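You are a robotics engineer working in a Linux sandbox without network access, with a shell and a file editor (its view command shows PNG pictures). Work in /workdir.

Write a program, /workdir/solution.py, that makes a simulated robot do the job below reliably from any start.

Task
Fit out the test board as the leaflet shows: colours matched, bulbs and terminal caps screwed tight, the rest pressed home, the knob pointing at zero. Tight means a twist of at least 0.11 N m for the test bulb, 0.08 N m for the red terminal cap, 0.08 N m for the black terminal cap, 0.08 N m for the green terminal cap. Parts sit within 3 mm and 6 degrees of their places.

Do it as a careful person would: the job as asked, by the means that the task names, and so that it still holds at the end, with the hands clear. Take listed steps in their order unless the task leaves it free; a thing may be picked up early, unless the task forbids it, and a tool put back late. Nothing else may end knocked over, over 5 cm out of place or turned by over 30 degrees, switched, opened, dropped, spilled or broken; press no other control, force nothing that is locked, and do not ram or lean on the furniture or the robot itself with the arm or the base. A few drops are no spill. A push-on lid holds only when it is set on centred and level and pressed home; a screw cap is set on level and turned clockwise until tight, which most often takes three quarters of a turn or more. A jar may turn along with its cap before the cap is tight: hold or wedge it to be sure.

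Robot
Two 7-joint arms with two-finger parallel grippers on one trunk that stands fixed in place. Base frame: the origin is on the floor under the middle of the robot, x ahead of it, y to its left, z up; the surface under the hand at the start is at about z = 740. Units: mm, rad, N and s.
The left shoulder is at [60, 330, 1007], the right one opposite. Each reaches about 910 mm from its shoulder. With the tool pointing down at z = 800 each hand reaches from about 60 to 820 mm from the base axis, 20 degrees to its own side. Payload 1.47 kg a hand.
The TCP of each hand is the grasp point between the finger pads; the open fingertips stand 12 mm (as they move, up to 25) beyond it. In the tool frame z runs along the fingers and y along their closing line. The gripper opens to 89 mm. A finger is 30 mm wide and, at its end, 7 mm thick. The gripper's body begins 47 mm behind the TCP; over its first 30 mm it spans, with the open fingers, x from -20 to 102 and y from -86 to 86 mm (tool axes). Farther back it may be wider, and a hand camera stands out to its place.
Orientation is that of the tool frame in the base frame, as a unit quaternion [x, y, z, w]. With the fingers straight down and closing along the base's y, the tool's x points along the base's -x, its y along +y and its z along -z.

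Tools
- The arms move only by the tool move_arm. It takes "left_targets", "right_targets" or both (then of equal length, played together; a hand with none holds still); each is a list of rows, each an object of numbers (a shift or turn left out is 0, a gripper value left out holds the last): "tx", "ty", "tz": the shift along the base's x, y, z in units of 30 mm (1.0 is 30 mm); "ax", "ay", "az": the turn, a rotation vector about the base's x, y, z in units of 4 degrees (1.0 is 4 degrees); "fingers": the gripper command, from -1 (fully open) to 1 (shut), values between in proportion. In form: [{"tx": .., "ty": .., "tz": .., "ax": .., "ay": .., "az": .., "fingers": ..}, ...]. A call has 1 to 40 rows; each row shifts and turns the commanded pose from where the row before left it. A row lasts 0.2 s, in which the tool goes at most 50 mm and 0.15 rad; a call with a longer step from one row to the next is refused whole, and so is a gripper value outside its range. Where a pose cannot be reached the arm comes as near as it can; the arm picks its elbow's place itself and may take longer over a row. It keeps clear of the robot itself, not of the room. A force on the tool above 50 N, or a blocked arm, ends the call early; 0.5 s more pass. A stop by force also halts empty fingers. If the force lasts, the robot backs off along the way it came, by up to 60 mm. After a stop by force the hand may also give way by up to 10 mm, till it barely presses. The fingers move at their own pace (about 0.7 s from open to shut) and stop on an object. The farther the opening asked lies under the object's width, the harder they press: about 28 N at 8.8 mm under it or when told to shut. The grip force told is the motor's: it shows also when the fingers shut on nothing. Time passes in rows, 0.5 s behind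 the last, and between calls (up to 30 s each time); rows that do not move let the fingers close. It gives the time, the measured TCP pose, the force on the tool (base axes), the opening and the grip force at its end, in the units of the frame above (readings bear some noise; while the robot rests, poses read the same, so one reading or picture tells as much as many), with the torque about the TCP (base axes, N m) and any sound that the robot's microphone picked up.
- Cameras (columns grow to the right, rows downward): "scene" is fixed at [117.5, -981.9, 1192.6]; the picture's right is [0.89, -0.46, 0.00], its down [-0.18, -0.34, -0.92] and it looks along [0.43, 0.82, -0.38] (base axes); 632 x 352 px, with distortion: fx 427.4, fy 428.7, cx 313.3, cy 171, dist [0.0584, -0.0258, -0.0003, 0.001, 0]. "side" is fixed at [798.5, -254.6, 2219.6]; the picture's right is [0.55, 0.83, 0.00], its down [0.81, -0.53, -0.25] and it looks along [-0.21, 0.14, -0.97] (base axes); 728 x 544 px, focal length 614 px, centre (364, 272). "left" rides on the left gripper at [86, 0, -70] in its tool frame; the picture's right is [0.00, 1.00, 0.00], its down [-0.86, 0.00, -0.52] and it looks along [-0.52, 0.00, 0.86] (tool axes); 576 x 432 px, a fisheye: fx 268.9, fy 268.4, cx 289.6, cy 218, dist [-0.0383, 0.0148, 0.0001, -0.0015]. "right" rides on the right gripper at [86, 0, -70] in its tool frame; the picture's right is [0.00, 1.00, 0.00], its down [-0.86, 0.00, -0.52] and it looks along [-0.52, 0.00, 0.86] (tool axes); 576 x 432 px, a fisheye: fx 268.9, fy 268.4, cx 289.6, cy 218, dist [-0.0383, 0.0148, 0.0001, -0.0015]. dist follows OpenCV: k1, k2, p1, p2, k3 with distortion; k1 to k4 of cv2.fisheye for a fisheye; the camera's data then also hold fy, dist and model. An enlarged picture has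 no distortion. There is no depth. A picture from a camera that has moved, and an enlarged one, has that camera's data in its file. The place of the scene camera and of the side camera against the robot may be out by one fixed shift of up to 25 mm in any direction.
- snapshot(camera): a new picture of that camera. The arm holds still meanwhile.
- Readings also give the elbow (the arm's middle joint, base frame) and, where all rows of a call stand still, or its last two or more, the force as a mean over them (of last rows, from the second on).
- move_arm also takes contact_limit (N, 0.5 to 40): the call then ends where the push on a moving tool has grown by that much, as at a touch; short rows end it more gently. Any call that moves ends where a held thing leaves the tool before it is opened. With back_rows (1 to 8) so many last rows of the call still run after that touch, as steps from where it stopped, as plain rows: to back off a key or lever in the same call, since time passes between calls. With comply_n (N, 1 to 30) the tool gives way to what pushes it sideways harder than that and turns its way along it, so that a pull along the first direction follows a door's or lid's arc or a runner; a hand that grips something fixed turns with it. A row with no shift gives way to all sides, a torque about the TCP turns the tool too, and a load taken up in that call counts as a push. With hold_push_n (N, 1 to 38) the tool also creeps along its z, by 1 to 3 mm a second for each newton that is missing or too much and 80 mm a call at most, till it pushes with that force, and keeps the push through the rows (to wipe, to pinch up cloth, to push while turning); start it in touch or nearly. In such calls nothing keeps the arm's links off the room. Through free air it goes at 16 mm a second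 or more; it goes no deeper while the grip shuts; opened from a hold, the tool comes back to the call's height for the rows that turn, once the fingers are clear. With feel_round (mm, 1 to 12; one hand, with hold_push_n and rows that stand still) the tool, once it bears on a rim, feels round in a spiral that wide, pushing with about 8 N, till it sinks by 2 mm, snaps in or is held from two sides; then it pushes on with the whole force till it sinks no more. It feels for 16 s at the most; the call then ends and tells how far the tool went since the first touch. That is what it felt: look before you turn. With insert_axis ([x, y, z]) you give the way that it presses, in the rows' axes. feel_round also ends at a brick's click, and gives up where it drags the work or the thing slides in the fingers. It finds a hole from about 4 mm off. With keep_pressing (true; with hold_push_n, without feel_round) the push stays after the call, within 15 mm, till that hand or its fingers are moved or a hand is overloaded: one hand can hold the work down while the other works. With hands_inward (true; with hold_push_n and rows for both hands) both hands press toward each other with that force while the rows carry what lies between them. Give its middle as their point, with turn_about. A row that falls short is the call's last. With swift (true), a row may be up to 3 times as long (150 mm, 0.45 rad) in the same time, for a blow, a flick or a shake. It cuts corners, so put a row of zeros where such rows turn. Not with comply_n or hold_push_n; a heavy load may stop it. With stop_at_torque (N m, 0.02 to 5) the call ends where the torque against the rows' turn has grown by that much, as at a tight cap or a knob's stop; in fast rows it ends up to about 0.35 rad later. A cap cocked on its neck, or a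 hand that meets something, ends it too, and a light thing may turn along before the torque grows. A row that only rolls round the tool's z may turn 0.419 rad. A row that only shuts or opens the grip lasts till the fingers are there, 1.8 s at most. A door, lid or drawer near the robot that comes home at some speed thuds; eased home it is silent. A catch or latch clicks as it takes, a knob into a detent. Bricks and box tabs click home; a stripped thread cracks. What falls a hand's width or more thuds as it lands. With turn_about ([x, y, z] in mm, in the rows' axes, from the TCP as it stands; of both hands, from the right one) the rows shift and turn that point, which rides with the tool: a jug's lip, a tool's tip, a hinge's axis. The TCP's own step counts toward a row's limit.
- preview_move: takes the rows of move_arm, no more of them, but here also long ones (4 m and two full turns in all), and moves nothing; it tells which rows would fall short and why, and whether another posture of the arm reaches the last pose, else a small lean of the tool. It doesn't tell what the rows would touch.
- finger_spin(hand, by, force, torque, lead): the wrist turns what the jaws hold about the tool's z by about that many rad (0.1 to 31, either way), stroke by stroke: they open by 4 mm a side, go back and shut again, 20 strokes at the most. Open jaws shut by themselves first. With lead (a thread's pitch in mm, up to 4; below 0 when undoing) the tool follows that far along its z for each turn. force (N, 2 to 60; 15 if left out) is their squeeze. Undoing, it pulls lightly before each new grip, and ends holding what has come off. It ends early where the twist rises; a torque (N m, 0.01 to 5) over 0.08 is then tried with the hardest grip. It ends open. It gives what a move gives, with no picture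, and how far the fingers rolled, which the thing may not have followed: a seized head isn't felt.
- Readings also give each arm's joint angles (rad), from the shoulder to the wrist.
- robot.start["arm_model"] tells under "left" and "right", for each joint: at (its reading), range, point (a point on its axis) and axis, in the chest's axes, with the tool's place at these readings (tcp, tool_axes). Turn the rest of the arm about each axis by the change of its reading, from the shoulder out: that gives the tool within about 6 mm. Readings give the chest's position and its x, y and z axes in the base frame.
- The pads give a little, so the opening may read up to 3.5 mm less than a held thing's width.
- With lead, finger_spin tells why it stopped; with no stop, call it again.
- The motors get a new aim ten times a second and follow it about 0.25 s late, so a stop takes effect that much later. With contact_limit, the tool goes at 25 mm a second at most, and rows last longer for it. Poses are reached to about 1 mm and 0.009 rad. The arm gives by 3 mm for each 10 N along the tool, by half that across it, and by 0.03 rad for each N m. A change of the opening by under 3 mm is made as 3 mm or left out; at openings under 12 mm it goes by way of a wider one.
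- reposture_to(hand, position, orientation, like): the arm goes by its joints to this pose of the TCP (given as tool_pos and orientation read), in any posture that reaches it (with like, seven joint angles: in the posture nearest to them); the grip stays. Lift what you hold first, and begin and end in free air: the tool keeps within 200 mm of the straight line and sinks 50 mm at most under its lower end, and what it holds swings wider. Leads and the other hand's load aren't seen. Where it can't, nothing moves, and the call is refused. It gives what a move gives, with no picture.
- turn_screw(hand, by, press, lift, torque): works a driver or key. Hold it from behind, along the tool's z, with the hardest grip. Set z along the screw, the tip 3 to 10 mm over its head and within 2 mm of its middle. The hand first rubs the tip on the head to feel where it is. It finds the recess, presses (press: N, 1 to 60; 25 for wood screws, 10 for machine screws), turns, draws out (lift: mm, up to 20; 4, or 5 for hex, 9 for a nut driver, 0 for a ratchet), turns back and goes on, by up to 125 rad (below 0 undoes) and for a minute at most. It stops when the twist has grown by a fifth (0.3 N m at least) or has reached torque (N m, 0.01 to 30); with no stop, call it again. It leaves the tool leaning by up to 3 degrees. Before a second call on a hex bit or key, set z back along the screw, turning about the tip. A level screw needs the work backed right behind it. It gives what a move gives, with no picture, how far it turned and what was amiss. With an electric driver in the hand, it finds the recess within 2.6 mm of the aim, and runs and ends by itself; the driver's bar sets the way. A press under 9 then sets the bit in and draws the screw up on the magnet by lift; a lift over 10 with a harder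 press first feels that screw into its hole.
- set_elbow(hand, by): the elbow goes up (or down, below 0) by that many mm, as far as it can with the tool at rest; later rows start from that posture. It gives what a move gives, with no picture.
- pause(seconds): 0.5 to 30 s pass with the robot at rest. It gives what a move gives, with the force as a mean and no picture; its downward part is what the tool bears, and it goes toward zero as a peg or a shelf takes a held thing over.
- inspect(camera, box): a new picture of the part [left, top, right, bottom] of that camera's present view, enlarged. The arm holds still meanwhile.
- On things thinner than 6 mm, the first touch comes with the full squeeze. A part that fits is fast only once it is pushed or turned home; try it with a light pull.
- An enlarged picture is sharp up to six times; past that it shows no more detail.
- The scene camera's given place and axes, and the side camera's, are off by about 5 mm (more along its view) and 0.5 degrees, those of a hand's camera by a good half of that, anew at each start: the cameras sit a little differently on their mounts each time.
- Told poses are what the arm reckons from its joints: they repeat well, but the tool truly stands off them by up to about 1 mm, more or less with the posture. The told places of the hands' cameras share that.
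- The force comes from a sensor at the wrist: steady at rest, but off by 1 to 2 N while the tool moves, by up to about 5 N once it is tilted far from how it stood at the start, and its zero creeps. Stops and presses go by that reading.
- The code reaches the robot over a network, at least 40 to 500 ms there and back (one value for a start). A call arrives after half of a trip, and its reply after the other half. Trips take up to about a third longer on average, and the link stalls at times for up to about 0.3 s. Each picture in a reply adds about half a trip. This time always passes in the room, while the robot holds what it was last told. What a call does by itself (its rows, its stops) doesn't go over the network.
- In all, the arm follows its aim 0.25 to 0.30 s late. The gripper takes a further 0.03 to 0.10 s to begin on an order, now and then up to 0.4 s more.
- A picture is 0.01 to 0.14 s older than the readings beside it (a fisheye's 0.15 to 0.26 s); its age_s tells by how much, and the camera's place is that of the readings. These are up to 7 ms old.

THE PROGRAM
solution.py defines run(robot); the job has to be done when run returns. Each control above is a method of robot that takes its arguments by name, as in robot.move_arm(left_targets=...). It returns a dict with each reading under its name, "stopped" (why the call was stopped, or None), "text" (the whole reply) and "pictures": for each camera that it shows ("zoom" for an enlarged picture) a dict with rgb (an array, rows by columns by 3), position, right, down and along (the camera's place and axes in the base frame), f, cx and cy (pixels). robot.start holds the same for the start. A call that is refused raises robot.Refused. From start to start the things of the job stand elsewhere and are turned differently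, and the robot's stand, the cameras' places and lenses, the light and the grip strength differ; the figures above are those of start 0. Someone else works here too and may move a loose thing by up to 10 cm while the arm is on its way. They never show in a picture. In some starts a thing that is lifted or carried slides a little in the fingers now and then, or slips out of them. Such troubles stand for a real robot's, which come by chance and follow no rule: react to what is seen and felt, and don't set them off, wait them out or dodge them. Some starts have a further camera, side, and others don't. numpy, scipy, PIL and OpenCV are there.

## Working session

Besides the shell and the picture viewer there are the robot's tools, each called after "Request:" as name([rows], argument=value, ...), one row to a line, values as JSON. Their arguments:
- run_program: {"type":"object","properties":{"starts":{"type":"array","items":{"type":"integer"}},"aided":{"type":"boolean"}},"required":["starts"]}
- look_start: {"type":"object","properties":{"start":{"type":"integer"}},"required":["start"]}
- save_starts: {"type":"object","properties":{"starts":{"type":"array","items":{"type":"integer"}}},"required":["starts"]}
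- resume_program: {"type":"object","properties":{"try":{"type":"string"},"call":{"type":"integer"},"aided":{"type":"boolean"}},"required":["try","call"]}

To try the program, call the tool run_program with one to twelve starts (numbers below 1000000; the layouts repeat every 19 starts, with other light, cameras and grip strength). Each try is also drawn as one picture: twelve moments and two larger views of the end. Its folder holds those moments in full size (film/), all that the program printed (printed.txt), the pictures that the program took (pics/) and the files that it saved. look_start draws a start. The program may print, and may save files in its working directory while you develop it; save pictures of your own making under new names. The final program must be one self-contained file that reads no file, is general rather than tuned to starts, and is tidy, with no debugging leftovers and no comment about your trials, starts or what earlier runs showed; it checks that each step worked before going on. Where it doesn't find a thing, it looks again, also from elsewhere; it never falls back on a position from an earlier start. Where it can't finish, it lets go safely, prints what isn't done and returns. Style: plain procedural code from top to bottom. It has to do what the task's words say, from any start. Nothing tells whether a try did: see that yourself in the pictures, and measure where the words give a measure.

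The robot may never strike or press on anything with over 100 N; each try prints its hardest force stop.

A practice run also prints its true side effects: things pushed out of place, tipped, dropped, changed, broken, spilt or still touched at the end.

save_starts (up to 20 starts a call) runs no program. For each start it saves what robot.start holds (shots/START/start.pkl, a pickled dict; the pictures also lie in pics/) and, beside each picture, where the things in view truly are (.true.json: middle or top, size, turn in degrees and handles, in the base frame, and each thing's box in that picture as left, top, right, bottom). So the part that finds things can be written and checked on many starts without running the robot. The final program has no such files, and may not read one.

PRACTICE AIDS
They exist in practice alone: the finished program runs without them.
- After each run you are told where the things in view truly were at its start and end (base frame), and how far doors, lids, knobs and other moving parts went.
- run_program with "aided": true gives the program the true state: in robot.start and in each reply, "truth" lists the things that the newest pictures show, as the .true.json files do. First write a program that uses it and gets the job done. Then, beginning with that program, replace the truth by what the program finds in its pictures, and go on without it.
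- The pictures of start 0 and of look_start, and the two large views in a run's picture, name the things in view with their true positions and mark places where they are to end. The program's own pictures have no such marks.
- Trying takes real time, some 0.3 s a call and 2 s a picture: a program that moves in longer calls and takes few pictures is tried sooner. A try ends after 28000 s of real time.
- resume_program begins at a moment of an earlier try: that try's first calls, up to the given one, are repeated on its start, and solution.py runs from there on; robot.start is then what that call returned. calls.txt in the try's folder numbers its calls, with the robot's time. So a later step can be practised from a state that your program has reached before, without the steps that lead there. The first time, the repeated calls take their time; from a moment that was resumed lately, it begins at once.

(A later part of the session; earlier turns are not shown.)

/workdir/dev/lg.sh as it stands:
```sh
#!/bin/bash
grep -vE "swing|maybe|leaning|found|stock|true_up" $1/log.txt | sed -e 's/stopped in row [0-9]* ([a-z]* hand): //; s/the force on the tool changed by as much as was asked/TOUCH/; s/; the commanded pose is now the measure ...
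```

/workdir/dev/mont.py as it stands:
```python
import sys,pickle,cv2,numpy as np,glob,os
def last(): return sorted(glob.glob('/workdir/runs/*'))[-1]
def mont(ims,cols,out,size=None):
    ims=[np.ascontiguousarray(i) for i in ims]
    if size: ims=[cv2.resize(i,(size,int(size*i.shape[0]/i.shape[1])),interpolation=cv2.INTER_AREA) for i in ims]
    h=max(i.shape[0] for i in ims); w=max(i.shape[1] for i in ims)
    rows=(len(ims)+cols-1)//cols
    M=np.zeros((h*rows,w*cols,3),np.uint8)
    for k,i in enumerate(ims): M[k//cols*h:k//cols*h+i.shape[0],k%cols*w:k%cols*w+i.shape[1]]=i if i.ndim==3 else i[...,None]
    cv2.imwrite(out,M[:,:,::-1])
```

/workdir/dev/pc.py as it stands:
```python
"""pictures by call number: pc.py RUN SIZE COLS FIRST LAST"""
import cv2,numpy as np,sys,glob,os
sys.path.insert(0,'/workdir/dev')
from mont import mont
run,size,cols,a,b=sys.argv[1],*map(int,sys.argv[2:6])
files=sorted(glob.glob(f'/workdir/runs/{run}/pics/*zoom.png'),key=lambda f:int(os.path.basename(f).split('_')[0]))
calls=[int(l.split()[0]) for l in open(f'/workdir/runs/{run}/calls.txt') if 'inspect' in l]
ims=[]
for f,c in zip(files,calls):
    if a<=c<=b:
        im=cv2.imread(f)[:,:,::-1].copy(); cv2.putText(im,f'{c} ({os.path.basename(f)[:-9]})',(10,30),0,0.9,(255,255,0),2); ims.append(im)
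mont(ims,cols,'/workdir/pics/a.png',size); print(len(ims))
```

```bash
cd /workdir && cat dev/src/c_motion.py
```

```text
# ---------------------------------------------------------------- keeping clear of things

CELL = 2.0
MAP_CORNER = np.array([0.0, -900])
MAP_SHAPE = (620, 900)
ROOMY = 12  # clearance for travelling
ARM_RADIUS = 70


def cells(points):
    index = ((np.asarray(points)[..., :2] - MAP_CORNER) / CELL).round().astype(int)
    return np.clip(index[..., 0], 0, MAP_SHAPE[0] - 1), np.clip(index[..., 1], 0, MAP_SHAPE[1] - 1)


def redraw(without=()):
    """Renews the map of heights from the fixtures and from the parts that are not in a hand."""
    tops = world.fixtures.copy()
    for part in world.parts:
        if part.pose is not None and not any(part is other for other in without):
            points = apply(part.pose, part.kind.points)
            np.maximum.at(tops, cells(points), points[:, 2])
    world.heights = {0: tops}


def heights(margin):
    """The map of heights with every thing grown by a margin; fingers may graze the bare table."""
    if margin not in world.heights:
        size = 2 * int(margin / CELL) + 1
        kernel = cv2.getStructuringElement(cv2.MORPH_ELLIPSE if margin <= ROOMY else cv2.MORPH_RECT, (size, size))
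        grown = cv2.dilate(world.heights[0], kernel)
        world.heights[margin] = grown + margin * ((grown > world.table + 0.5) | (margin >= ROOMY))
    return world.heights[margin]


def free(points, margin):
    return (points[:, 2] > heights(margin)[cells(points)]).all()


def outline(hand, width=None):
    """Points of a hand and of what it holds, in the tool frame."""
    points = hand_points(round(max(opening(hand), 0) if width is None else width))
    part = world.held[hand]
    return points if part is None else np.vstack([points, apply(part.grip[hand], part.kind.points[::4])])


def arm_points(hand, place, q):
    """Points along the middle of an arm, from its foot to its flange."""
    bends = [SHOULDER[hand] - 260 * Z, SHOULDER[hand], *elbow_and_wrist(hand, q), apply(place, -190 * Z)]
    return np.vstack([np.linspace(a, b, 6) for a, b in zip(bends, bends[1:])])


def fits(hand, place, q, points, margin):
    """Whether hand and arm keep off the table's things and off the arm's own foot."""
    arm, hand_in_base = arm_points(hand, place, q), apply(place, points)
    return (free(hand_in_base, margin) and free(arm[12:], ARM_RADIUS)
            and cdist(hand_in_base[::12], arm[:12]).min() > ARM_RADIUS + 25)


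def gap_between_arms(first, second):
    """Each of the two is given as the points of its hand and the points along its arm."""
    return min(cdist(first[0], second[0]).min(), cdist(first[0], second[1]).min() - ARM_RADIUS,
               cdist(first[1], second[0]).min() - ARM_RADIUS, cdist(first[1], second[1]).min() - 2 * ARM_RADIUS)


def limb(hand, place, q, points):
    return apply(place, points[::12]), arm_points(hand, place, q)


# ---------------------------------------------------------------- moving

def call(name, **arguments):
    try:
        reply = getattr(world.robot, name)(**arguments)
    except world.robot.Refused as refusal:
        log("refused", name, refusal)  #DBG
        raise Setback(f"{name} was refused: {refusal}") from None
    if "left_tool_pos" in reply:
        world.readings = reply
    for line in re.findall(r"heard:(.*)", reply["text"]):
        world.sounds += re.findall(r"[a-z]+", line)
    record(name, arguments, reply)  #DBG
    return reply


def tool(hand):
    return pose(Rotation.from_quat(world.readings[hand + "_orientation"]).as_matrix(),
                world.readings[hand + "_tool_pos"])


def joints(hand):
    return np.array(world.readings[hand + "_joint angles"])


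def opening(hand):
    return world.readings[hand + "_width"]


def finger_command(width):
    return float(np.clip(1 - 2 * width / OPEN, -1, 1))


def set_fingers(hand, width):
    call("move_arm", **{hand + "_targets": [{"fingers": finger_command(width)}]})
    return opening(hand)


def between(start, goal, step):
    """Poses on the straight way to a goal, no more than a step or a row's turn apart."""
    distance, angle = apart(start, goal)
    whole = twist(start, goal)
    return [pose(Rotation.from_rotvec(t * whole).as_matrix() @ start[:3, :3], (1 - t) * start[:3, 3] + t * goal[:3, 3])
            for t in np.linspace(0, 1, int(max(distance / step, angle / 7)) + 2)[1:]]


def follow(hand, way, **options):
    """Moves through the poses and lets the arm settle. Returns why it was stopped, or None."""
    rows = [dict(zip(("tx", "ty", "tz", "ax", "ay", "az"),
                     np.r_[(b[:3, 3] - a[:3, 3]) / 30, np.degrees(twist(a, b)) / 4].tolist()))
            for a, b in zip([tool(hand)] + way, way)] + [{}, {}]
    for first in range(0, len(rows), 40):
        stopped = call("move_arm", **{hand + "_targets": rows[first:first + 40]}, **options)["stopped"]
        if stopped:
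            return stopped
    return None


def straight(hand, goal, step=30.0):
    return follow(hand, between(tool(hand), goal, step))


def approach(hand, goal, along, limit=5, slowly=5):
    """Goes to a pose along a direction, the last millimetres slowly, and stops at a touch.

    Returns how far short of the pose it is.
    """
    distance = (goal - tool(hand))[:3, 3] @ along
    lined_up, near = (shift(-back * along) @ goal for back in (max(distance - 15, slowly), slowly))
    way = between(tool(hand), lined_up, 5) + between(lined_up, near, 5) + between(near, goal, 1.3)
    follow(hand, way, contact_limit=limit)
    return (goal - tool(hand))[:3, 3] @ along


def swing(hand, goal, q):
    """Moves by the joints to a pose, in parts if the arm finds no way at once. Returns why it stopped, or None."""
    log("swing", hand, goal[:3, 3], "dq", q - joints(hand))  #DBG
    for parts in (1, 4, 9):
        stops = [(tool_at(hand, stop), stop) for stop in np.linspace(joints(hand), q, parts + 1)[1:-1]]
        with suppress(Setback):
            for place, like in stops + [(goal, q)]:
                stopped = call("reposture_to", hand=hand, position=place[:3, 3].tolist(), like=like.tolist(),
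                               orientation=Rotation.from_matrix(place[:3, :3]).as_quat().tolist())["stopped"]
                if stopped:
                    return stopped
            return None
    return "no way was found"


def passable(hand, way, margin):
    """Whether a hand can pass through these poses and postures while the other holds still.

    With no margin given, only the other arm is in question, as on the way straight up.
    """
    points, other = outline(hand), OTHER[hand]
    still = limb(other, tool(other), joints(other), outline(other))
    least_gap = min(35, gap_between_arms(limb(hand, tool(hand), joints(hand), points), still) - 3)
    return (all(margin is None or fits(hand, place, q, points, margin) for place, q in way)
            and all(gap_between_arms(limb(hand, place, q, points), still) > least_gap for place, q in way))


def can_slide(hand, start, goal, margin):
    """Whether the straight way is clear; start and goal are a pose and its posture each."""
    way = between(start[0], goal[0], 15)
    return passable(hand, list(zip(way, np.linspace(start[1], goal[1], len(way) + 1)[1:])), margin)


def can_swing(hand, start, goal):
    """Whether the even move of all joints is clear, and keeps so near the line that the arm will take it."""
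    count = int((np.abs(goal[1] - start[1]) * [700, 700, 700, 600, 300, 300, 130]).max() / 20) + 3
    way = [(tool_at(hand, q), q) for q in np.linspace(start[1], goal[1], count)]
    track = np.array([place[:3, 3] for place, _ in way])
    return (np.linalg.norm(track - np.linspace(track[0], track[-1], count), axis=1).max() < 160
            and track[:, 2].min() > track[[0, -1], 2].min() - 30 and passable(hand, way, ROOMY))


def raised(hand, stop, level):
    """A pose and its posture lifted to a level, and drawn toward the shoulder if the arm needs that."""
    place, q = stop
    inward = unit((SHOULDER[hand] - place[:3, 3]) * [1, 1, 0])
    for back in (0, 30, 70, 120) if level > place[2, 3] + 5 else ():
        lifted = shift((level - place[2, 3]) * Z + back * inward) @ place
        lifted_q = posture(hand, lifted, q)
        if lifted_q is not None:
            return lifted, lifted_q
    return stop


def detours(hand, start, goal):
    """Yields lists of stops between two others: none, one midway on the line or by the joints, one by the shoulder."""
    yield []
    q = (start[1] + goal[1]) / 2
    on_line = pose(tool_at(hand, q)[:3, :3], (start[0][:3, 3] + goal[0][:3, 3]) / 2)
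    for place, near in ((on_line, q), (beside_shoulder(hand, 35), None), (beside_shoulder(hand, 0), None)):
        if posture(hand, place, near) is not None:
            yield [(place, posture(hand, place, near))]
    yield [(tool_at(hand, q), q)]


def next_leg(hand, goal):
    """The first leg of a clear way to a goal: the pose, and the posture if it is to go by the joints.

    Short ways go straight. Others go up, across by the joints, perhaps by way of a further stop, and down.
    """
    here, ideal = (tool(hand), joints(hand)), posture(hand, tool(hand), joints(hand))
    end = goal, posture(hand, goal, here[1])
    short = (end[1] is not None and apart(here[0], goal)[1] < 30 and np.linalg.norm((goal - here[0])[:2, 3]) < 260
             and can_slide(hand, here, end, ROOMY if np.linalg.norm((goal - here[0])[:2, 3]) > 40 else 2))
    if short and (ideal is None or np.abs(ideal - here[1]).max() < 0.7 or not free(apply(here[0], outline(hand)), 40)):
        return goal, None
    end = goal, posture(hand, goal)
    ways = []
    for rise in (0, 150, 200, 250, 300) if end[1] is not None else ():
        up, over = (raised(hand, stop, world.table + rise) for stop in (here, end))
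        ways += [(number, rise, up, stops + [over]) for number, stops in enumerate(detours(hand, up, over))]
    for _, _, up, stops in sorted(ways, key=lambda way: way[:2]):
        if (all(can_swing(hand, a, b) for a, b in zip([up] + stops, stops))
                and can_slide(hand, stops[-1], end, 2) and can_slide(hand, here, up, None)):
            return stops[0] if up is here else (up[0], None)
    return (goal, None) if short else None


def way_out(hand):
    """A straight leg toward its own side for a hand that is hemmed in, or None."""
    here = tool(hand), joints(hand)
    for aside, rise, back in product((150, 60, 0), (40, 0), (0, 60)):
        goal = shift([-back, SIDE[hand] * aside, rise]) @ here[0]
        q = posture(hand, goal, here[1])
        if aside + rise + back and q is not None and can_slide(hand, here, (goal, q), 2):
            return goal, None
    return None


def clear_leg(hand, goal):
    """The next leg toward a goal. Where there is none, the hands first go back to where they rest."""
    if goal is REST[hand]:
        return next_leg(hand, goal) or way_out(hand)
    leg = next_leg(hand, goal)
    for idle in (OTHER[hand], hand, OTHER[hand]):
        if leg is None and (idle == hand or world.held[idle] is None) and not resting(idle):
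            with suppress(Setback):
                rest(idle)
            leg = next_leg(hand, goal)
    return leg


def travel(hand, goal, width=None):
    """Takes a hand through free air to a goal."""
    if width is not None and abs(opening(hand) - width) > 2:
        set_fingers(hand, width)
    misses = 0
    for _ in range(8):
        leg = clear_leg(hand, goal)
        if leg is None:
            raise Setback("there is no clear way for the " + hand + " hand")
        if straight(hand, leg[0]) if leg[1] is None else swing(hand, *leg):
            raise Setback("the " + hand + " hand was stopped on its way")
        if close(tool(hand), goal, 3, 1.5):
            return
        misses += not close(tool(hand), leg[0], 3, 1.5)
        if misses > 1:
            break
    raise Setback("the " + hand + " hand did not get there")


def beside_shoulder(hand, bearing):
    outward = heading(SIDE[hand] * bearing)
    return frame(outward, -Z, SHOULDER[hand] + 370 * outward)


REST = {hand: beside_shoulder(hand, 35) for hand in HANDS}
RESTING_LIMB = {hand: limb(hand, REST[hand], posture(hand, REST[hand]), hand_points(round(OPEN))) for hand in HANDS}


def resting(hand):
    return apart(tool(hand), REST[hand])[0] < 20


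def rest(hand):
    if not resting(hand):
        travel(hand, REST[hand])
```

```bash
cd /workdir && cat dev/src/h_plan.py
```

```text
# ---------------------------------------------------------------- choosing grasps and places
# A grasp's use is "axial" (from the top, ready to set the part in), "side" or "foot" (by the shank, across or along
# it, ready to pass it on), "carry" (only to lay it elsewhere) or "rough" (the same, but askew, so that it is not
# known how the part comes to sit). A grip is a part's pose in the tool frame.

STANDOFF = 65.0
SURE_DEPTH = 2.5  # a grasp must still hold if the fingers stop this much too early
SIDEWAYS = frame(-Z, -X)
FROM_ABOVE = frame(X, -Z)
LENGTHWISE = frame(Y, -X)
FINGER_ROOM = ((18, 4, 0), (12, 2, 3), (14, 0, 6), (7, 2, 9), (5, 0, 16))  # spare opening, margin, cost


def gripped(kind, tips):
    """The grip and the opening when the middle of the fingertips has this pose in the part's frame."""
    x, y, z = apply(inverse(tips), kind.points).T
    y = y[(np.abs(x) < 15) & (z < 0) & (z > -40)]
    y = y if len(y) > 2 else np.zeros(1)
    return inverse(tips @ shift([0, (y.max() + y.min()) / 2, -tip(np.ptp(y))])), np.ptp(y)


def facing(kind, place, direction, step=180):
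    """The roll about a part's axis, in whole steps unless it is round, that turns its x toward a direction."""
    x, y, _ = direction @ place[:3, :3]
    degrees = np.degrees(np.arctan2(y, x))
    return turn(Z, degrees if kind.round else step * round(degrees / step))


def squared(part):
    """A part's pose with x up if it lies, and ahead if it stands."""
    return part.pose @ facing(part.kind, part.pose, Z if abs(part.pose[2, 2]) < 0.9 else X)


def attitudes(kind, use, own):
    """Orientations of the tool in the frame of a part with this pose, each with a cost."""
    if use == "rough":
        return [(0, pose(own[:3, :3].T) @ frame(heading(yaw), -Z) @ turn(X, skew) @ turn(Y, tilt))
                for yaw, skew, tilt in product(range(0, 360, 12), (0, -15, 15), range(-45, 46, 15))]
    rolls = [turn(Z, roll) for roll in range(0, 360, 12 if kind.round else 180 if use == "foot" else 90)]
    if use == "axial":
        return [(0, roll @ FROM_ABOVE) for roll in rolls]
    if use == "foot":
        return [(8, roll) for roll in rolls]
    if use == "side":
        return [(6 + abs(pitch) / 2, roll @ SIDEWAYS @ turn(Y, pitch)) for roll in rolls for pitch in (0, -10, 10)]
    leans = {"fuse": (0, -12, 12), "lens": ()}.get(kind.family, (0,))
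    return ([(0, roll @ SIDEWAYS @ turn(Y, pitch)) for roll in rolls for pitch in range(0, 360, 12)]
            + [((20 if kind is BULB else 8) + abs(lean) / 2, turn(Z, roll) @ LENGTHWISE @ turn(Z, flip) @ turn(X, lean))
               for roll, flip, lean in product(range(0, 360, 12), (0, 180), leans)])


def footholds(kind, use, attitude):
    """Poses of the fingertips in a part's frame, each with a cost, the cheapest first."""
    if use == "axial":
        return [(rise, shift((kind.hold + rise) * Z) @ attitude) for rise in (0, 2.5, 5)]
    if use == "foot":
        return [(0, shift(kind.shank * Z) @ attitude)]
    levels = [kind.shank - 15] if use == "side" else kind.waists
    centred = use == "side" or kind is LINK and abs(attitude[2, 1]) > 0.9  # a pad must bear on both pins or on none
    depths = (9, 6.5, 4.4, 3) + (0, -3, -6) * (use == "rough")
    spots = product(enumerate(levels), (0,) if centred else (0, -7, 7, -11.5, 11.5), depths)
    return sorted(((2 * k + abs(across) / 3 + max(12 / max(depth, 3), 7 - depth),
                    shift(height * Z) @ attitude @ shift([across, 0, depth]))
                   for (k, height), across, depth in spots), key=lambda foothold: foothold[0])


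def finger_room(place, width):
    """The cost and the opening with which the fingers can come to a pose and shut there, or None."""
    shut = apply(place, pad_points(round(width))) - 1.2 * Z
    if free(shut, 0):
        for spare, margin, cost in FINGER_ROOM:
            if free(shut, margin) and free(apply(place, hand_points(round(width + spare))) - 1.2 * Z, margin):
                return cost, min(width + spare, OPEN)
    return None


def effort(hand, place, back=STANDOFF):
    """How hard it is for an arm to work at a pose, and to come from above or behind it; None if it cannot."""
    q = posture(hand, place)
    if q is None:
        return None
    for stop in (place, shift(back * Z) @ place, place @ shift(-back * Z)):
        there = posture(hand, stop, q)
        if (there is None or strain(there) > 2.1 or np.abs(there[:, None] - JOINT_RANGE).min() < 0.08
                or not fits(hand, stop, there, PALM_POINTS, 4)
                or gap_between_arms(limb(hand, stop, there, PALM_POINTS), RESTING_LIMB[OTHER[hand]]) < 50):
            return None
    return 4 * strain(q) + 2 * max(1.3 - q[3], 0) + 20 * max(q[3] - 2.5, 0) + 0.2 * abs(q[6])


def grasps(hand, part, use):
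    """Yields the grasps of one use with which a hand can take a part, the more upright ones first."""
    own, options = squared(part), []
    for cost, attitude in attitudes(part.kind, use, own):
        _, closing, along = (own @ attitude)[2, :3]
        tilt, skew = np.degrees(np.arccos(np.clip(-along, -1, 1))), np.degrees(np.arcsin(min(abs(closing), 1)))
        if tilt < 62 and skew < 36:
            options.append((cost + tilt / 4 + skew / 3, attitude))
    for cost, attitude in sorted(options, key=lambda option: option[0]):
        if posture(hand, pose((own @ attitude)[:3, :3], middle(part)) @ shift(-25 * Z)) is None:
            continue
        best = None
        for extra, tips in footholds(part.kind, use, attitude):
            cheaper = best is None or cost + extra < best.cost
            if cheaper and apply(own @ tips, [15 * X, -15 * X])[:, 2].min() > world.table + 1.2:
                grip, width = gripped(part.kind, tips)
                tried = any(close(own @ inverse(grip), failed, 8, 15) for failed in world.failed_grasps)
                room = None if tried or width < 8 else finger_room(own @ inverse(grip), width)
                if (room is not None and (best is None or cost + extra + room[0] < best.cost)
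                        and gripped(part.kind, tips @ shift(-SURE_DEPTH * Z))[1] > width - 1.5):
                    best = SimpleNamespace(part=part, hand=hand, use=use, tool=inverse(grip), width=width,
                                           gap=room[1], cost=cost + extra + room[0])
        if best is not None:
            work = effort(hand, own @ best.tool)
            if work is not None:
                best.cost += work
                yield best


def grip_of(grasp):
    return inverse(squared(grasp.part) @ grasp.tool) @ grasp.part.pose


def next_seat(kind):
    return world.board @ next(seat for step_kind, seat in world.steps + STEPS if step_kind is kind)


def seating(kind, hand, grip, width):
    """The cost and the part's pose for the easiest way to bring a part so gripped to its seat, or None."""
    options = []
    for roll in range(0, 360, {"knob": 360, "bulb": 30, "lens": 30, "cap": 30}.get(kind.family, 180)):
        seat = next_seat(kind) @ turn(Z, roll)
        place = seat @ inverse(grip)
        room, work = finger_room(place, width), effort(hand, place, 48)
        if room is not None and work is not None:
            options.append((room[0] + work, seat))
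    return min(options, key=lambda option: option[0], default=None)


def setting_hands(kind):
    """The hands that can set a part in once it has been passed to them, with the cost."""
    grip, width = gripped(kind, shift(max(kind.shank + 2.5, kind.hold) * Z) @ FROM_ABOVE)
    ways = {hand: seating(kind, hand, grip, width) for hand in HANDS}
    return {hand: way[0] for hand, way in ways.items() if way is not None}


def direct_grasp(part, setters):
    """The best grasp that brings a part to its seat without laying it down again, or None."""
    options = []
    for hand, cost in setters.items():
        options += [(cost + grasp.cost, grasp) for use in ("side", "foot")
                    for grasp in islice(grasps(OTHER[hand], part, use), 3)]
        for grasp in islice(grasps(hand, part, "axial"), 30):
            way = seating(part.kind, hand, grip_of(grasp), grasp.width)
            if way is not None:
                options.append((way[0] + grasp.cost, grasp))
    return min(options, key=lambda option: option[0], default=(0, None))[1]


def clearings(kind, near):
    """Bare spots on the table, the roomy ones that both arms reach first."""
    bare = (world.heights[0] < world.table + 0.5) & footprint(world.table_top)
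    room = CELL * cv2.distanceTransform(np.uint8(bare), cv2.DIST_L2, 5)[::7, ::7].ravel()
    spots = MAP_CORNER + CELL * np.indices(MAP_SHAPE)[:, ::7, ::7].reshape(2, -1).T
    reach = np.max([np.linalg.norm(spots - SHOULDER[hand][:2], axis=1) for hand in HANDS], axis=0)
    edge = spots[:, 0] - world.table_top[:, 0].min()
    cost = (np.maximum(kind.radius + 25 - room, 0) + np.maximum(reach - 620, 0) / 4 + np.maximum(65 - edge, 0) / 2
            + np.linalg.norm(spots - near[:2], axis=1) / 100)
    for doubtful in world.to_look_at:
        room[np.linalg.norm(spots - doubtful[:2], axis=1) < 70] = 0
    chosen = []
    for k in np.argsort(cost + 1000 * (room < 0.6 * kind.radius + 12))[:600]:
        if all(np.linalg.norm(spots[k] - spot) > 25 for spot in chosen):
            chosen.append(spots[k])
    return chosen[:40]


def better_place(kind, hand, grip, width, near):
    """A pose on the bare table where a hand can lay a part so gripped and from where it can go to its seat."""
    setters, best = setting_hands(kind), None
    toward_wrist = facing(kind, grip, -Z)
    ways = [turn(Y, tilt) @ turn(Z, 180) @ inverse(toward_wrist) for tilt in kind.rests]
    for count, spot in enumerate(clearings(kind, near)):
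        if best is not None and best[0] < 12 + 2 * count:
            break
        for attitude, yaw in product(ways, range(0, 360, 30)):
            rest_pose = laid(kind, turn(Z, yaw) @ attitude, spot, world.table)
            place = rest_pose @ inverse(grip)
            if place[2, 2] > -0.4 or not free(apply(rest_pose, kind.points[::3]) + 0.5 * Z, 8):
                continue
            room = finger_room(shift(0.5 * Z) @ place, width)
            work = None if room is None else effort(hand, place)
            onward = None if work is None else direct_grasp(SimpleNamespace(kind=kind, pose=rest_pose), setters)
            if onward is not None and (best is None or count + room[0] + work + onward.cost < best[0]):
                best = count + room[0] + work + onward.cost, rest_pose
    return None if best is None else best[1]


def any_place(kind, hand, grip, width, near):
    """A pose on or just over the bare table where a hand can leave a part so gripped, leaning toward a rest."""
    def fall(lean):
        (x, y, z), rests = (FROM_ABOVE @ lean @ grip)[2, :3], np.radians(kind.rests)
        nearness = np.hypot(x, y * kind.round) * np.sin(rests) + z * np.cos(rests)
        return np.arccos(min(nearness.max(), 1)) + 0.3 * np.linalg.norm(twist(np.eye(4), lean))

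    leans = [turn(axis, tilt) for axis in (Y, X) for tilt in range(-60, 61, 15)]
    for lean, lift, spot in product(sorted(leans, key=fall), (0,) if kind is BULB else (0, 10), clearings(kind, near)):
        own = laid(kind, frame([*(spot - SHOULDER[hand][:2]), 0], -Z) @ lean @ grip, spot, world.table + lift)
        place = own @ inverse(grip)
        if (lean[2, 2] > 0.99 or finger_room(shift(0.5 * Z) @ place, width)) and effort(hand, place) is not None:
            return own
    raise Setback("there is no place to lay the " + kind.name)


def carrying_grasp(part):
    """The best grasp with which a part can be moved to a better place, or else to any place; or None."""
    options = [grasp for hand in HANDS for grasp in islice(grasps(hand, part, "carry"), 12)]
    options = sorted(options, key=lambda grasp: grasp.cost)[:8]
    for grasp in options:
        if better_place(part.kind, grasp.hand, grip_of(grasp), grasp.width, middle(part)) is not None:
            return grasp
        grasp.cost += 100
    return options[0] if options else None


def loose_parts(kind=None):
    return [part for part in world.parts
            if part.pose is not None and not part.done and (kind is None or part.kind is kind)]


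def best_grasp(part, setters):
    """The best grasp of a part: one that leads straight to its seat, unless moving it first is much easier."""
    direct = direct_grasp(part, setters)
    carrying = carrying_grasp(part) if direct is None or direct.cost > 20 else None
    if carrying is not None:
        carrying.cost += 18
    return min(filter(None, (direct, carrying)), key=lambda grasp: grasp.cost, default=None)


def rough_grasp(part):
    """The best grasp of a part that is hemmed in, taking it as narrowly as may be; or None."""
    options = [grasp for hand in HANDS for grasp in islice(grasps(hand, part, "rough"), 40)]
    return min(options, key=lambda grasp: grasp.cost + 2 * grasp.width, default=None)


def pressing(spot, tilts=(0, 15, -15, 30, -30, 45, -45)):
    """Tool poses in which the shut fingertips bear on a spot."""
    for tilt, yaw in product(tilts, range(0, 360, 30)):
        yield frame(heading(yaw), -Z, spot) @ turn(Y, tilt) @ shift([15 * np.sign(tilt), 0, -tip(0)])


def rack_under(part):
    """The middle of the top of the rack that is nearest to a part."""
    return min((rack[1::2].mean(0) for rack in world.racks), key=lambda top: np.linalg.norm(top - middle(part)))


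def pulling_grasp(hand, part):
    """The best grasp of a part that stands on a rack, with the camera turned away from the rack's middle; or None."""
    away = unit(middle(part) - rack_under(part))
    return min(grasps(hand, part, "axial"), default=None,
               key=lambda grasp: grasp.cost - 100 * (squared(part) @ grasp.tool)[:3, 0] @ away)


def steadying(grasp):
    """How the other hand can hold down the rack on which a part stands while this grasp takes it; or None."""
    hand, rack, taking = OTHER[grasp.hand], rack_under(grasp.part), squared(grasp.part) @ grasp.tool
    taker = [limb(grasp.hand, stop, posture(grasp.hand, taking), hand_points(round(grasp.gap)))
             for stop in (taking, shift(STANDOFF * Z) @ taking)]
    for share in (0.3, 0.2, 0.1, 0):  # the nearer to the part, the less the rack can tip
        for place in pressing(rack + share * (middle(grasp.part) - rack) * [1, 1, 0], (30, 45, 53)):
            if finger_room(shift(3 * Z) @ place, 0) and effort(hand, place) is not None:
                holder = limb(hand, place, posture(hand, place), hand_points(0))
                if all(gap_between_arms(holder, other) > 45 for other in taker):
                    return place
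    return None


def dragging(part, setters):
    """How the shut fingertips, pressed on a part's top, can drag it to where it can be gripped; or None."""
    points = apply(part.pose, part.kind.points)
    crest, on_table = points[points[:, 2] > points[:, 2].max() - 2].mean(0) + 0.5 * Z, footprint(world.table_top)
    ways = [distance * heading(bearing) for distance in (25, 50, 75, 100) for bearing in range(0, 360, 20)]
    rolls = part.kind.round and not part.kind.small
    ways.sort(key=lambda way: np.linalg.norm(way) + rolls * np.linalg.norm(np.cross(way, part.pose[:3, 2])))
    for size, way in product((0.8, 0.6), ways):  # the part turns aside where its corners meet something
        core = size * points + (1 - size) * middle(part) + 2 * Z
        if (all(free(core + share * way, 0) for share in (0.25, 0.5, 0.75)) and free(points + way + 3 * Z, 0)
                and on_table[cells(points + way + 25 * unit(way))].all()
                and best_grasp(SimpleNamespace(kind=part.kind, pose=shift(way) @ part.pose), setters)):
            for place, hand in product(pressing(crest), HANDS):
                if all(finger_room(stop, 0) and effort(hand, stop) is not None for stop in (place, shift(way) @ place)):
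                    return SimpleNamespace(part=part, hand=hand, use="drag", place=place, way=way)
    return None


def on_its_seat(part):
    return np.linalg.norm((part.pose - next_seat(part.kind))[:2, 3]) < 6


def over_board(spot):
    return bool((np.abs(apply(inverse(world.board), spot)[:2]) < BOARD_HALF).all())


def failures(part):
    return sum(np.linalg.norm(failed[:3, 3] - middle(part)) < 60 for failed in world.failed_grasps)


def last_resort(part, setters):
    """A way to drag a part free that is hemmed in, or a rough grasp, which comes first on the board; or None."""
    redraw([part])
    rough = rough_grasp(part) if failures(part) < 3 else None
    if rough is not None and over_board(middle(part)):
        return rough
    world.failed_grasps.clear()
    return dragging(part, setters) or rough


def grasp_among(wanted):
    """The grasp with which to go on: of one of these parts if that goes well, else of one that is in its way."""
    redraw(wanted)
    setters, options = setting_hands(wanted[0].kind), []
    for part in wanted:
        redraw([part])
        options.append(best_grasp(part, setters) if failures(part) < 3 else None)
    if any(options):
        return min(filter(None, options), key=lambda grasp: grasp.cost)
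    for part, neighbour in product(wanted, loose_parts()):
        if neighbour is not part and np.linalg.norm(middle(part) - middle(neighbour)) < 90:
            redraw([part, neighbour])
            if best_grasp(part, setters):
                redraw([neighbour])
                grasp = carrying_grasp(neighbour)
                if grasp is not None:
                    return grasp
    return next(filter(None, (last_resort(part, setters) for part in wanted)), None)


def choose_grasp(kind):
    """The grasp that leads on to a part of this kind, or None. One that is loose on the board comes first."""
    parts = loose_parts(kind)
    groups = list(filter(on_its_seat, parts)), [part for part in parts if over_board(middle(part))], parts
    return next(filter(None, map(grasp_among, filter(None, groups))), None)
```

```bash
cd /workdir && bash dev/lg.sh runs/055_start18 | grep -vE "pins|bore|examine|cl5" | awk -F'[][ ]' '$2>=600 && $2<=700' | head -50; grep -n "maybe\|found" runs/055_start18/log.txt | awk -F'[][ ]' '$2>=600 && $2<=760' | head -30; cat dev/data.py
```

```text
[601 1284] grip link left 1 fit 1.20 foot moved [-0.22 0. 1.27] turned [-0. 0.16 -0. ] 
[602 1289] left {cl4} [458. 134.8 770.8] F [0.2, -0.2, 0.0] w 28.90 TOUCH
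[604 1292] PICK link right side [462. 136. 745.97] cost 8.90 z [-0. 0. -1.] w 29.00 47.00
[608 1298] hover link fit 1.35 1.47 moved [ 1.46 -1.08 -0.13] [ 0.05 -0.42 0.04]
[611 1307] PASS link right side
[611 1307] meeting [590. 300. 914.97] 0.18 [np.float64(1.6), np.float64(1.1)]
[612 1310] DROP 1 link | 196 0 [590. 300.]
[613 1311] right {} [590. 281.5 925.3] F [0.9, -0.6, 0.2] w 50.90 heard: thud
[614 1312] SETBACK the link slipped out of the fingers 
[631 1338] PICK link left carry [450.67 297.83 746.13] cost 29.39 z [-0. -0. -1.] w 29.00 41.00
[634 1346] hover link fit 1.27 1.55 moved [-0.55 -0.49 -0.27] [-0.14 -0.16 0.26]
[638 1354] grip link left 1 fit 1.27 foot moved [-0.08 0. -0.81] turned [-0. 1.61 0. ] 
[638 1354] PUT link left [466.33 138.5 745.97] z [-0. -0. -1.]
[640 1357] grip link left 1 fit 1.19 foot moved [-0.13 0. -0.71] turned [ 0. -0.02 0. ] 
[641 1362] left {cl4} [446.6 127. 766.6] F [0.0, -0.1, -0.1] w 28.90 TOUCH
[643 1365] PICK link right side [462. 136. 745.97] cost 8.79 z [-0. -0. -1.] w 29.00 47.00
[648 1376] hover link fit 1.27 1.47 moved [ 0.21 -0.85 -0.05] [ 0.04 -0.21 0.06]
[651 1384] PASS link right side
[651 1384] meeting [590. 300. 914.97] 0.18 [np.float64(1.6), np.float64(1.1)]
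[659 1395] grip link right 2 fit 0.92 foot moved [ 1.06 0.02 -0.75] turned [-0.01 0.62 0.06] 
[665 1406] grip link left 2 fit 0.95 foot moved [-0.14 0.04 -0.14] turned [-0.1 0.02 0.03] 
[665 1406] SET link left [547.73 193.26 788.37] cost 0.26
[669 1413] grip link left 1 fit 1.12 foot moved [-0.05 -0. 0.13] turned [-0. 0.33 0. ] 
[670 1417] over [ 0.52 0.58 14.7 ]
[671 1418] sink 2.50 [ 0.12 -0.12 14.7 ] F [ 0. -0.1 0.1] []
[672 1419] sink 2.50 [-0.08 -0.32 12.9 ] F [ 0. -1.1 0.3] []
[673 1420] sink 2.50 [ 0.02 -0.22 9.2 ] F [-0.5 -0.6 0.2] []
[674 1422] sink 2.50 [ 0.22 -0.12 7.2 ] F [-1.1 -2.2 0.9] []
[675 1423] sink 2.50 [-0.08 -0.02 4.8 ] F [-0.5 -3.2 0.8] []
[676 1424] sink 2.50 [ 0.12 -0.22 3.9 ] F [-3.3 -2.3 4.3] []
[677 1426] sink 4.00 [-0.28 -0.22 3.8 ] F [-1. -2. 8.7] []
[678 1427] sink 4.00 [-0.38 -0.22 3.7 ] F [-1.6 -0.5 15. ] []
[679 1428] eased [-0.08 -0.32 3.9 ] F [ 0. -0.9 0.3] []
[680 1428] grip link left 1 fit 0.83 foot moved [-1.21 0. 0.1 ] turned [ 0. -1.99 -0. ] 
[680 1428] sits 1.40 (np.float64(0.5024380271882636), np.float64(0.26493977210818903))
[684 1436] left {cl4} [547.9 193.3 835.4] F [-0.3, -0.1, -0.1] w 0.00 TOUCH
[684 1436] touch at 0.27 []
[685 1437] sink 4.00 [0. 0.1 4.17] F [-0.5 0.4 5.8] []
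[686 1438] sink 4.00 [-0.2 -0.2 4.07] F [-0.5 1. 11.3] []
[687 1440] sink 4.00 [-0.3 0. 3.97] F [-1.1 0.2 17.5] []
[688 1441] sink 4.00 [-0.3 0. 3.77] F [-2.3 0.5 23.7] []
[689 1442] left {} [547. 193.5 834.2] F [-1.8, -0.3, 27.2] w 0.00 heard: snap
[689 1442] sink 4.00 [-0.9 0.2 3.07] F [-1.5 -0.2 27.3] ['snap']
[690 1444] eased [-1.5 0.4 3.07] F [ 0.4 0.1 -0.2] ['snap']
[693 1446] seated link 1.50 [-0.4 0.05 -0.21] [-0.04 -0.42 -0.07]
[693 1446] RESULT link True
[693 1446] PICK link left carry [543.39 257.14 746.15] cost 33.70 z [-0. -0. -1.] w 29.00 36.00
[696 1451] hover link fit 1.08 1.36 moved [-0.22 -0.54 -0.18] [ 0.01 -0.03 0.17]
765:[651 1384] refused reposture_to it found no way there; nothing moved
823:[724 1505]     maybe  link [462.43 -27.75 745.95] axis [ 0.49 -0.87  0.  ] score 654.91 0.80 1.00 fit 1.25 pl 1.00 merit 1.25
824:[724 1505]     maybe  link [462.33 -27.71 746.04] axis [ 0.49 -0.87 -0.  ] score 568.90 0.70 1.00 fit 1.25 pl 1.00 merit 1.16
825:[724 1505]     maybe  link [468.18 -25.43 745.98] axis [-0.39 -0.92 -0.  ] score 436.16 0.53 1.00 fit 0.31 pl 1.00 merit 0.25
826:[724 1505]     maybe  link [462.2  -33.55 745.99] axis [ 1.  -0.1  0. ] score 432.58 0.52 1.00 fit 0.33 pl 1.00 merit 0.27
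827:[724 1505]     maybe  link [467.25 -29.3  746.01] axis [-0.94 -0.33 -0.  ] score 426.21 0.51 1.00 fit 0.40 pl 1.00 merit 0.32
828:[724 1505]   found link [462.43 -27.75 745.95] axis [ 0.49 -0.87  0.  ] share 0.80 fit 1.25
834:[730 1514]     maybe  link [588.87 401.92 761.97] axis [ 0.95 -0.3   0.  ] score 1362.08 0.76 1.00 fit 0.55 pl 1.00 merit 0.55
835:[730 1514]     maybe  link [600.42 398.42 762.02] axis [-0.95  0.32 -0.  ] score 1353.20 0.75 1.00 fit 0.49 pl 1.00 merit 0.49
836:[730 1514]     maybe  link [591.79 391.38 761.73] axis [ 0.24  0.97 -0.  ] score 1100.33 0.64 1.00 fit 0.73 pl 1.00 merit 0.65
837:[730 1514]     maybe  link [596.62 409.52 762.22] axis [-0.25 -0.97 -0.  ] score 1093.62 0.63 1.00 fit 0.80 pl 1.00 merit 0.72
838:[730 1514]     maybe  link [590.34 385.41 761.06] axis [-0.  0.  1.] score 1071.75 0.48 1.00 fit 0.80 pl 1.00 merit 0.71
839:[730 1514]   found link [596.62 409.52 762.22] axis [-0.25 -0.97 -0.  ] share 0.63 fit 0.80
import sys,pickle,glob,json,cv2,numpy as np
sys.path.insert(0,'/workdir'); sys.path.insert(0,'/workdir/dev')
import solution as S
from mont import mont
W=S.world
def load(run):
    d=pickle.load(open(run+'/views.pkl','rb')); W.mount=d['mount']; W.mount_error={h:m.copy() for h,m in d['mount_error'].items()}; W.table=740.
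    for k,v in enumerate(d['views']): v.number=k
    return d['views']
def pix(run,v):
    v.rgb=cv2.imread(sorted(glob.glob(run+'/pics/*_zoom.png'),key=lambda f:int(f.split('/')[-1].split('_')[0]))[v.number])[:,:,::-1].copy(); return v
def views(run): return [pix(run,v) for v in load(run)]
def truth(n):
    best=[]
    for f in glob.glob(f'/workdir/shots/{n%19}/pics/*.true.json'):
        for o in json.load(open(f))['things']:
            if not any(o['name']==b['name'] and o['centre']==b['centre'] for b in best): best.append(o)
    return best
def draw(v,kind,place,size=200,pad=1.25):
    c=S.apply(place,kind.middle); u=S.project(v,c); r=kind.radius*pad*v.f/S.apply(S.inverse(S.eye(v)),c)[2]; k=size/(2*r)
    im=cv2.warpAffine(v.rgb,np.array([[k,0,size/2-k*u[0]],[0,k,size/2-k*u[1]]]),(size,size),flags=cv2.INTER_CUBIC)
    ch,rim=S.visible_edges(kind,place,v)
    for p,b in zip((S.project(v,S.apply(place,kind.edges.points[ch]))-u)*k+size/2,rim): cv2.circle(im,(int(p[0]*8),int(p[1]*8)),5,(0,255,255) if b else (255,0,255),-1,cv2.LINE_AA,3)
    return im
def scene(run):
    V=views(run); W.cast={}; W.parts=[]; W.held=dict.fromkeys(S.HANDS); W.mount_error={h:np.eye(4) for h in S.HANDS}
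    S.balance_colours(V[:24]); S.find_board(V[:24]); ok=S.true_up(V[:32]); S.map_fixtures(V[:24]); return V
def compare(parts,n):
    out=[]
    for o in truth(n):
        name={'test bulb':'bulb','fuse carrier':'fuse','shorting link':'link','regulator knob':'knob'}.get(o['name'],o['name'])
        d=[S.middle(p)-o['centre'] for p in parts if p.kind.name==name]
        d=min(d,key=np.linalg.norm) if d else np.ones(3)*99
        out.append((name,d))
    return out
```

```bash
cd /workdir && grep -vE "pins|bore|examine|swing|contact_limit" runs/055_start18/log.txt | awk -F'[][ ]' '$2>=694' | cut -c1-170 | grep -vE "sink|eased" | head -90; cat runs/055_start18/printed.txt | tail
```

```text
[696 1451]   hover link fit 1.08 1.36 moved [-0.22 -0.54 -0.18] [ 0.01 -0.03  0.17]
[701 1461]   grip link left 1 fit 1.15 foot moved [-0.43  0.   -0.7 ] turned [ 0.   -1.18  0.  ] 
[701 1461] PUT link left [464.5  140.33 745.97] z [-0. -0. -1.]
[704 1466]   grip link left 1 fit 1.26 foot moved [-0.57  0.   -0.91] turned [ 0.   -1.34  0.  ] 
[707 1474] PICK link right side [462.   136.   745.97] cost 8.76 z [-0. -0. -1.] w 29.00 47.00
[711 1482]   hover link fit 1.08 1.47 moved [ 0.62 -0.37 -0.07] [ 0.13 -0.2   0.1 ]
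[714 1491] PASS link right side
[714 1491]   meeting [590.   300.   914.97] 0.18 [np.float64(1.6), np.float64(1.1)]
[715 1494] DROP 0 link | 36 0 [430.   0.]
[716 1495]    > move_arm right {} [430.3 -19.8 925.4] F [0.6, -0.4, 0.9] w 50.90 heard: thud
[717 1496] SETBACK the link slipped out of the fingers 
[724 1505]   stock red terminal cap [ 455.26 -104.6   748.79] 1.10 1.19 (np.float64(0.5216592980179199), np.float64(1.4830099897242748))
[724 1505]     leaning link 1.25 1.24 3.91 [ 0.03 -0.02  0.88]
[724 1505]     maybe  link [462.43 -27.75 745.95] axis [ 0.49 -0.87  0.  ] score 654.91 0.80 1.00 fit 1.25 pl 1.00 merit 1.25
[724 1505]     maybe  link [462.33 -27.71 746.04] axis [ 0.49 -0.87 -0.  ] score 568.90 0.70 1.00 fit 1.25 pl 1.00 merit 1.16
[724 1505]     maybe  link [468.18 -25.43 745.98] axis [-0.39 -0.92 -0.  ] score 436.16 0.53 1.00 fit 0.31 pl 1.00 merit 0.25
[724 1505]     maybe  link [462.2  -33.55 745.99] axis [ 1.  -0.1  0. ] score 432.58 0.52 1.00 fit 0.33 pl 1.00 merit 0.27
[724 1505]     maybe  link [467.25 -29.3  746.01] axis [-0.94 -0.33 -0.  ] score 426.21 0.51 1.00 fit 0.40 pl 1.00 merit 0.32
[724 1505]   found link [462.43 -27.75 745.95] axis [ 0.49 -0.87  0.  ] share 0.80 fit 1.25
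[730 1514]   stock red terminal cap [ 455.26 -104.6   748.79] 1.10 1.22 (np.float64(0.7194640763965685), np.float64(1.6036050941145807))
[730 1514]   stock link [462.43 -27.75 745.95] 1.25 1.23 (np.float64(0.6424320368608649), np.float64(0.2175741729169642))
[730 1514]     maybe  link [588.87 401.92 761.97] axis [ 0.95 -0.3   0.  ] score 1362.08 0.76 1.00 fit 0.55 pl 1.00 merit 0.55
[730 1514]     maybe  link [600.42 398.42 762.02] axis [-0.95  0.32 -0.  ] score 1353.20 0.75 1.00 fit 0.49 pl 1.00 merit 0.49
[730 1514]     maybe  link [591.79 391.38 761.73] axis [ 0.24  0.97 -0.  ] score 1100.33 0.64 1.00 fit 0.73 pl 1.00 merit 0.65
[730 1514]     maybe  link [596.62 409.52 762.22] axis [-0.25 -0.97 -0.  ] score 1093.62 0.63 1.00 fit 0.80 pl 1.00 merit 0.72
[730 1514]     maybe  link [590.34 385.41 761.06] axis [-0.  0.  1.] score 1071.75 0.48 1.00 fit 0.80 pl 1.00 merit 0.71
[730 1514]   found link [596.62 409.52 762.22] axis [-0.25 -0.97 -0.  ] share 0.63 fit 0.80
[730 1514] PICK link right side [462.43 -27.75 745.95] cost 9.03 z [-0. -0. -1.] w 29.00 47.00
[733 1519]   hover link fit 1.25 1.54 moved [ 0.52 -0.62 -0.13] [0.1  0.02 0.06]
[736 1527] PASS link right side
[736 1527]   meeting [ 590.   -300.    914.97] 0.11 [np.float64(0.9), np.float64(1.4)]
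[742 1537]   grip link right 2 fit 1.03 foot moved [ 0.23  0.03 -0.09] turned [-0.03 -0.15  0.02] 
[748 1548]   grip link left 2 fit 1.11 foot moved [0.26 0.05 0.5 ] turned [-0.01  0.32 -0.02] 
[748 1548] SET link left [566.82 137.3  788.37] cost 0.24
[752 1554]   grip link left 1 fit 0.89 foot moved [-0.58 -0.   -0.03] turned [ 0.   -0.79  0.  ] 
[753 1558]   over [ 0.54 -0.91 15.85]
[764 1570]   grip link left 1 fit 0.67 foot moved [-0.73  0.    0.55] turned [-0.  -1.2  0. ] 
[764 1570]   sits 1.45 (np.float64(0.4212303941355627), np.float64(0.14408796599330545))
[768 1578]   touch at 0.27 []
[774 1586]    > move_arm left {'hold_push_n': np.float64(35.4)} [566.7 137.6 834. ] F [-4.7, 0.6, 34.9] w 0.00 heard: snap
[778 1590]   seated link 1.44 [-0.41 -0.01 -0.27] [ 0.   -0.45  0.03]
[778 1590] RESULT link True
[778 1590] PICK link left side [596.62 409.52 762.22] cost 15.17 z [ 0.01  0.   -1.  ] w 29.00 43.00
[782 1597]   hover link fit 0.80 0.04 moved [-0.65  1.12 -0.03] [ 0.01 -0.02  1.66]
[782 1597] SETBACK the link is not where it was 
[789 1604]     maybe  link [547.38 141.87 777.98] axis [0.89 0.46 0.  ] score 257.46 0.52 0.45 fit 0.36 pl 0.50 merit 0.18
[789 1604]     maybe  link [562.98 136.54 778.02] axis [ 0.8 -0.6  0. ] score 237.02 0.58 0.36 fit 0.32 pl 0.52 merit 0.16
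[796 1615]     maybe  link [570.59  81.22 791.18] axis [-0.99 -0.12  0.  ] score 467.25 0.57 0.47 fit 0.36 pl 0.99 merit 0.36
[796 1615]     maybe  link [553.75  82.38 791.27] axis [ 1.   -0.09 -0.  ] score 451.57 0.58 0.45 fit 0.38 pl 0.99 merit 0.37
[796 1615]     maybe  link [567.06  74.73 791.18] axis [-0.78  0.63  0.  ] score 359.50 0.42 0.46 fit 0.43 pl 0.98 merit 0.37
[796 1615]     maybe  link [557.47  82.45 791.14] axis [ 0.74 -0.67 -0.  ] score 316.62 0.37 0.47 fit 0.44 pl 0.98 merit 0.35
[796 1615]     maybe T link [575.47 144.4  786.81] axis [-1.   -0.08  0.02] score 456.31 0.76 0.34 fit 0.09 pl 0.50 merit 0.05
[796 1615] DRAG link left [875.94 300.65 746.03] [-93.97  34.2    0.  ] [ 0.5   0.   -0.87]
[800 1637]    > move_arm left {'hold_push_n': 4} [796.3 337.7 780.1] F [3.4, -1.1, 8.8] w 0.00 
[801 1638]    > move_arm left {'hold_push_n': 4} [793.2 338.3 780. ] F [2.9, -1.6, 8.5] w 0.00 
[803 1642] SETBACK the link had to be dragged free 
[810 1649]     leaning link 1.19 1.19 2.48 [0.1  0.02 0.31]
[810 1649]     maybe  link [787.92 333.06 745.89] axis [ 0.19  0.98 -0.  ] score 707.77 0.83 1.00 fit 1.19 pl 1.00 merit 1.19
[810 1649]     maybe  link [787.86 332.97 746.  ] axis [ 0.18  0.98 -0.  ] score 607.39 0.72 1.00 fit 1.18 pl 1.00 merit 1.10
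[810 1649]     maybe  link [793.23 333.99 745.94] axis [-0.62  0.78 -0.  ] score 500.02 0.60 1.00 fit 0.34 pl 1.00 merit 0.29
[810 1649]     maybe  link [792.29 336.61 745.95] axis [-1.  0. -0.] score 495.69 0.57 1.00 fit 0.39 pl 1.00 merit 0.33
[810 1649]     maybe  link [785.88 336.47 745.92] axis [ 0.98 -0.22 -0.  ] score 493.56 0.58 1.00 fit 0.46 pl 1.00 merit 0.39
[810 1649]   found link [787.92 333.06 745.89] axis [ 0.19  0.98 -0.  ] share 0.83 fit 1.19
[817 1661]   stock link [787.92 333.06 745.89] 1.19 1.05 (np.float64(0.522197642731596), np.float64(0.44523227347228406))
[817 1661] PICK link left carry [787.92 333.06 745.89] cost 33.84 z [ 0.08  0.4  -0.91] w 29.00 47.00
[820 1666]   hover link fit 1.19 1.39 moved [-0.86 -0.27 -0.08] [-0.29  0.15  0.15]
[824 1674]   grip link left 1 fit 1.25 foot moved [-0.82  0.   -1.59] turned [-0.    2.57  0.  ] 
[824 1674] PUT link left [462.   131.   745.97] z [ 0.    0.41 -0.91]
[828 1680]   grip link left 1 fit 1.21 foot moved [-0.77  0.   -1.67] turned [-0.    2.02  0.  ] 
[831 1688] PICK link left side [462.   136.   745.97] cost 8.95 z [ 0.  0. -1.] w 29.00 47.00
[834 1691]   hover link fit 1.19 1.52 moved [0.18 1.68 0.01] [ 0.01  0.01 -0.06]
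[837 1699] PASS link left side
[837 1699]   meeting [590.   300.   914.97] 0.18 [np.float64(0.9), np.float64(1.4)]
[838 1703] DROP 2 link | 206 1 [600.   45.4]
[839 1704]    > move_arm left {} [599.9  64.2 925.9] F [-0.4, -0.2, -0.3] w 50.90 heard: thud
[840 1705] SETBACK the link slipped out of the fingers 
[847 1713]   stock red terminal cap [ 455.26 -104.6   748.79] 1.10 1.26 (np.float64(0.6481611661725741), np.float64(0.6605019810093741))
[847 1713]     leaning link 0.67 0.67 7.68 [-0.15 -0.38  1.78]
[847 1713]     maybe  link [604.15  60.94 777.91] axis [ 0.59 -0.81 -0.  ] score 656.34 0.87 0.91 fit 0.67 pl 1.00 merit 0.65
[847 1713]     maybe  link [610.29  57.47 778.04] axis [-0.83 -0.56 -0.  ] score 610.76 0.78 0.96 fit 0.47 pl 1.00 merit 0.44
[847 1713]     maybe  link [611.44  51.41 777.96] axis [-0.6  0.8  0. ] score 605.92 0.83 0.88 fit 0.54 pl 1.00 merit 0.51
[847 1713]     maybe  link [600.46  56.79 778.02] axis [ 0.95 -0.31 -0.  ] score 589.94 0.78 0.92 fit 0.32 pl 1.00 merit 0.30
[847 1713]     maybe  link [607.2   62.78 777.99] axis [-0.15 -0.99 -0.  ] score 573.25 0.80 0.87 fit 0.37 pl 1.00 merit 0.34
[847 1713]     maybe T link [604.23  61.04 779.91] axis [ 0.57 -0.8  -0.2 ] score 681.26 0.92 0.91 fit 0.52 pl 0.99 merit 0.52
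[847 1713]     maybe T link [602.85  52.85 772.07] axis [0.84 0.54 0.  ] score 622.18 0.82 0.95 fit 0.20 pl 0.75 merit 0.14
[847 1713]     maybe T link [611.35  51.44 777.85] axis [-0.6   0.8   0.03] score 605.92 0.83 0.88 fit 0.39 pl 1.00 merit 0.37
[847 1713]     maybe T link [604.75  61.17 781.08] axis [ 0.55 -0.81 -0.17] score 671.66 0.91 0.91 fit 0.49 pl 0.91 merit 0.44
[847 1713]     maybe T link [603.49  60.26 781.03] axis [ 0.63 -0.76 -0.15] score 676.98 0.89 0.93 fit 0.52 pl 0.94 merit 0.49
[847 1713]     leaning link 0.28 0.42 11.57 [-1.01 -1.91 -0.1 ]
[847 1713]     maybe  link [551.97 195.3  778.66] axis [-0.97  0.14  0.17] score 152.93 0.41 0.41 fit 0.42 pl 0.81 merit 0.29
Not done: link, link
cpu 546
```

```bash
cd /workdir && python3 dev/pc.py 055_start18 400 3 615 631 && echo ok
```

```text
6
ok
```

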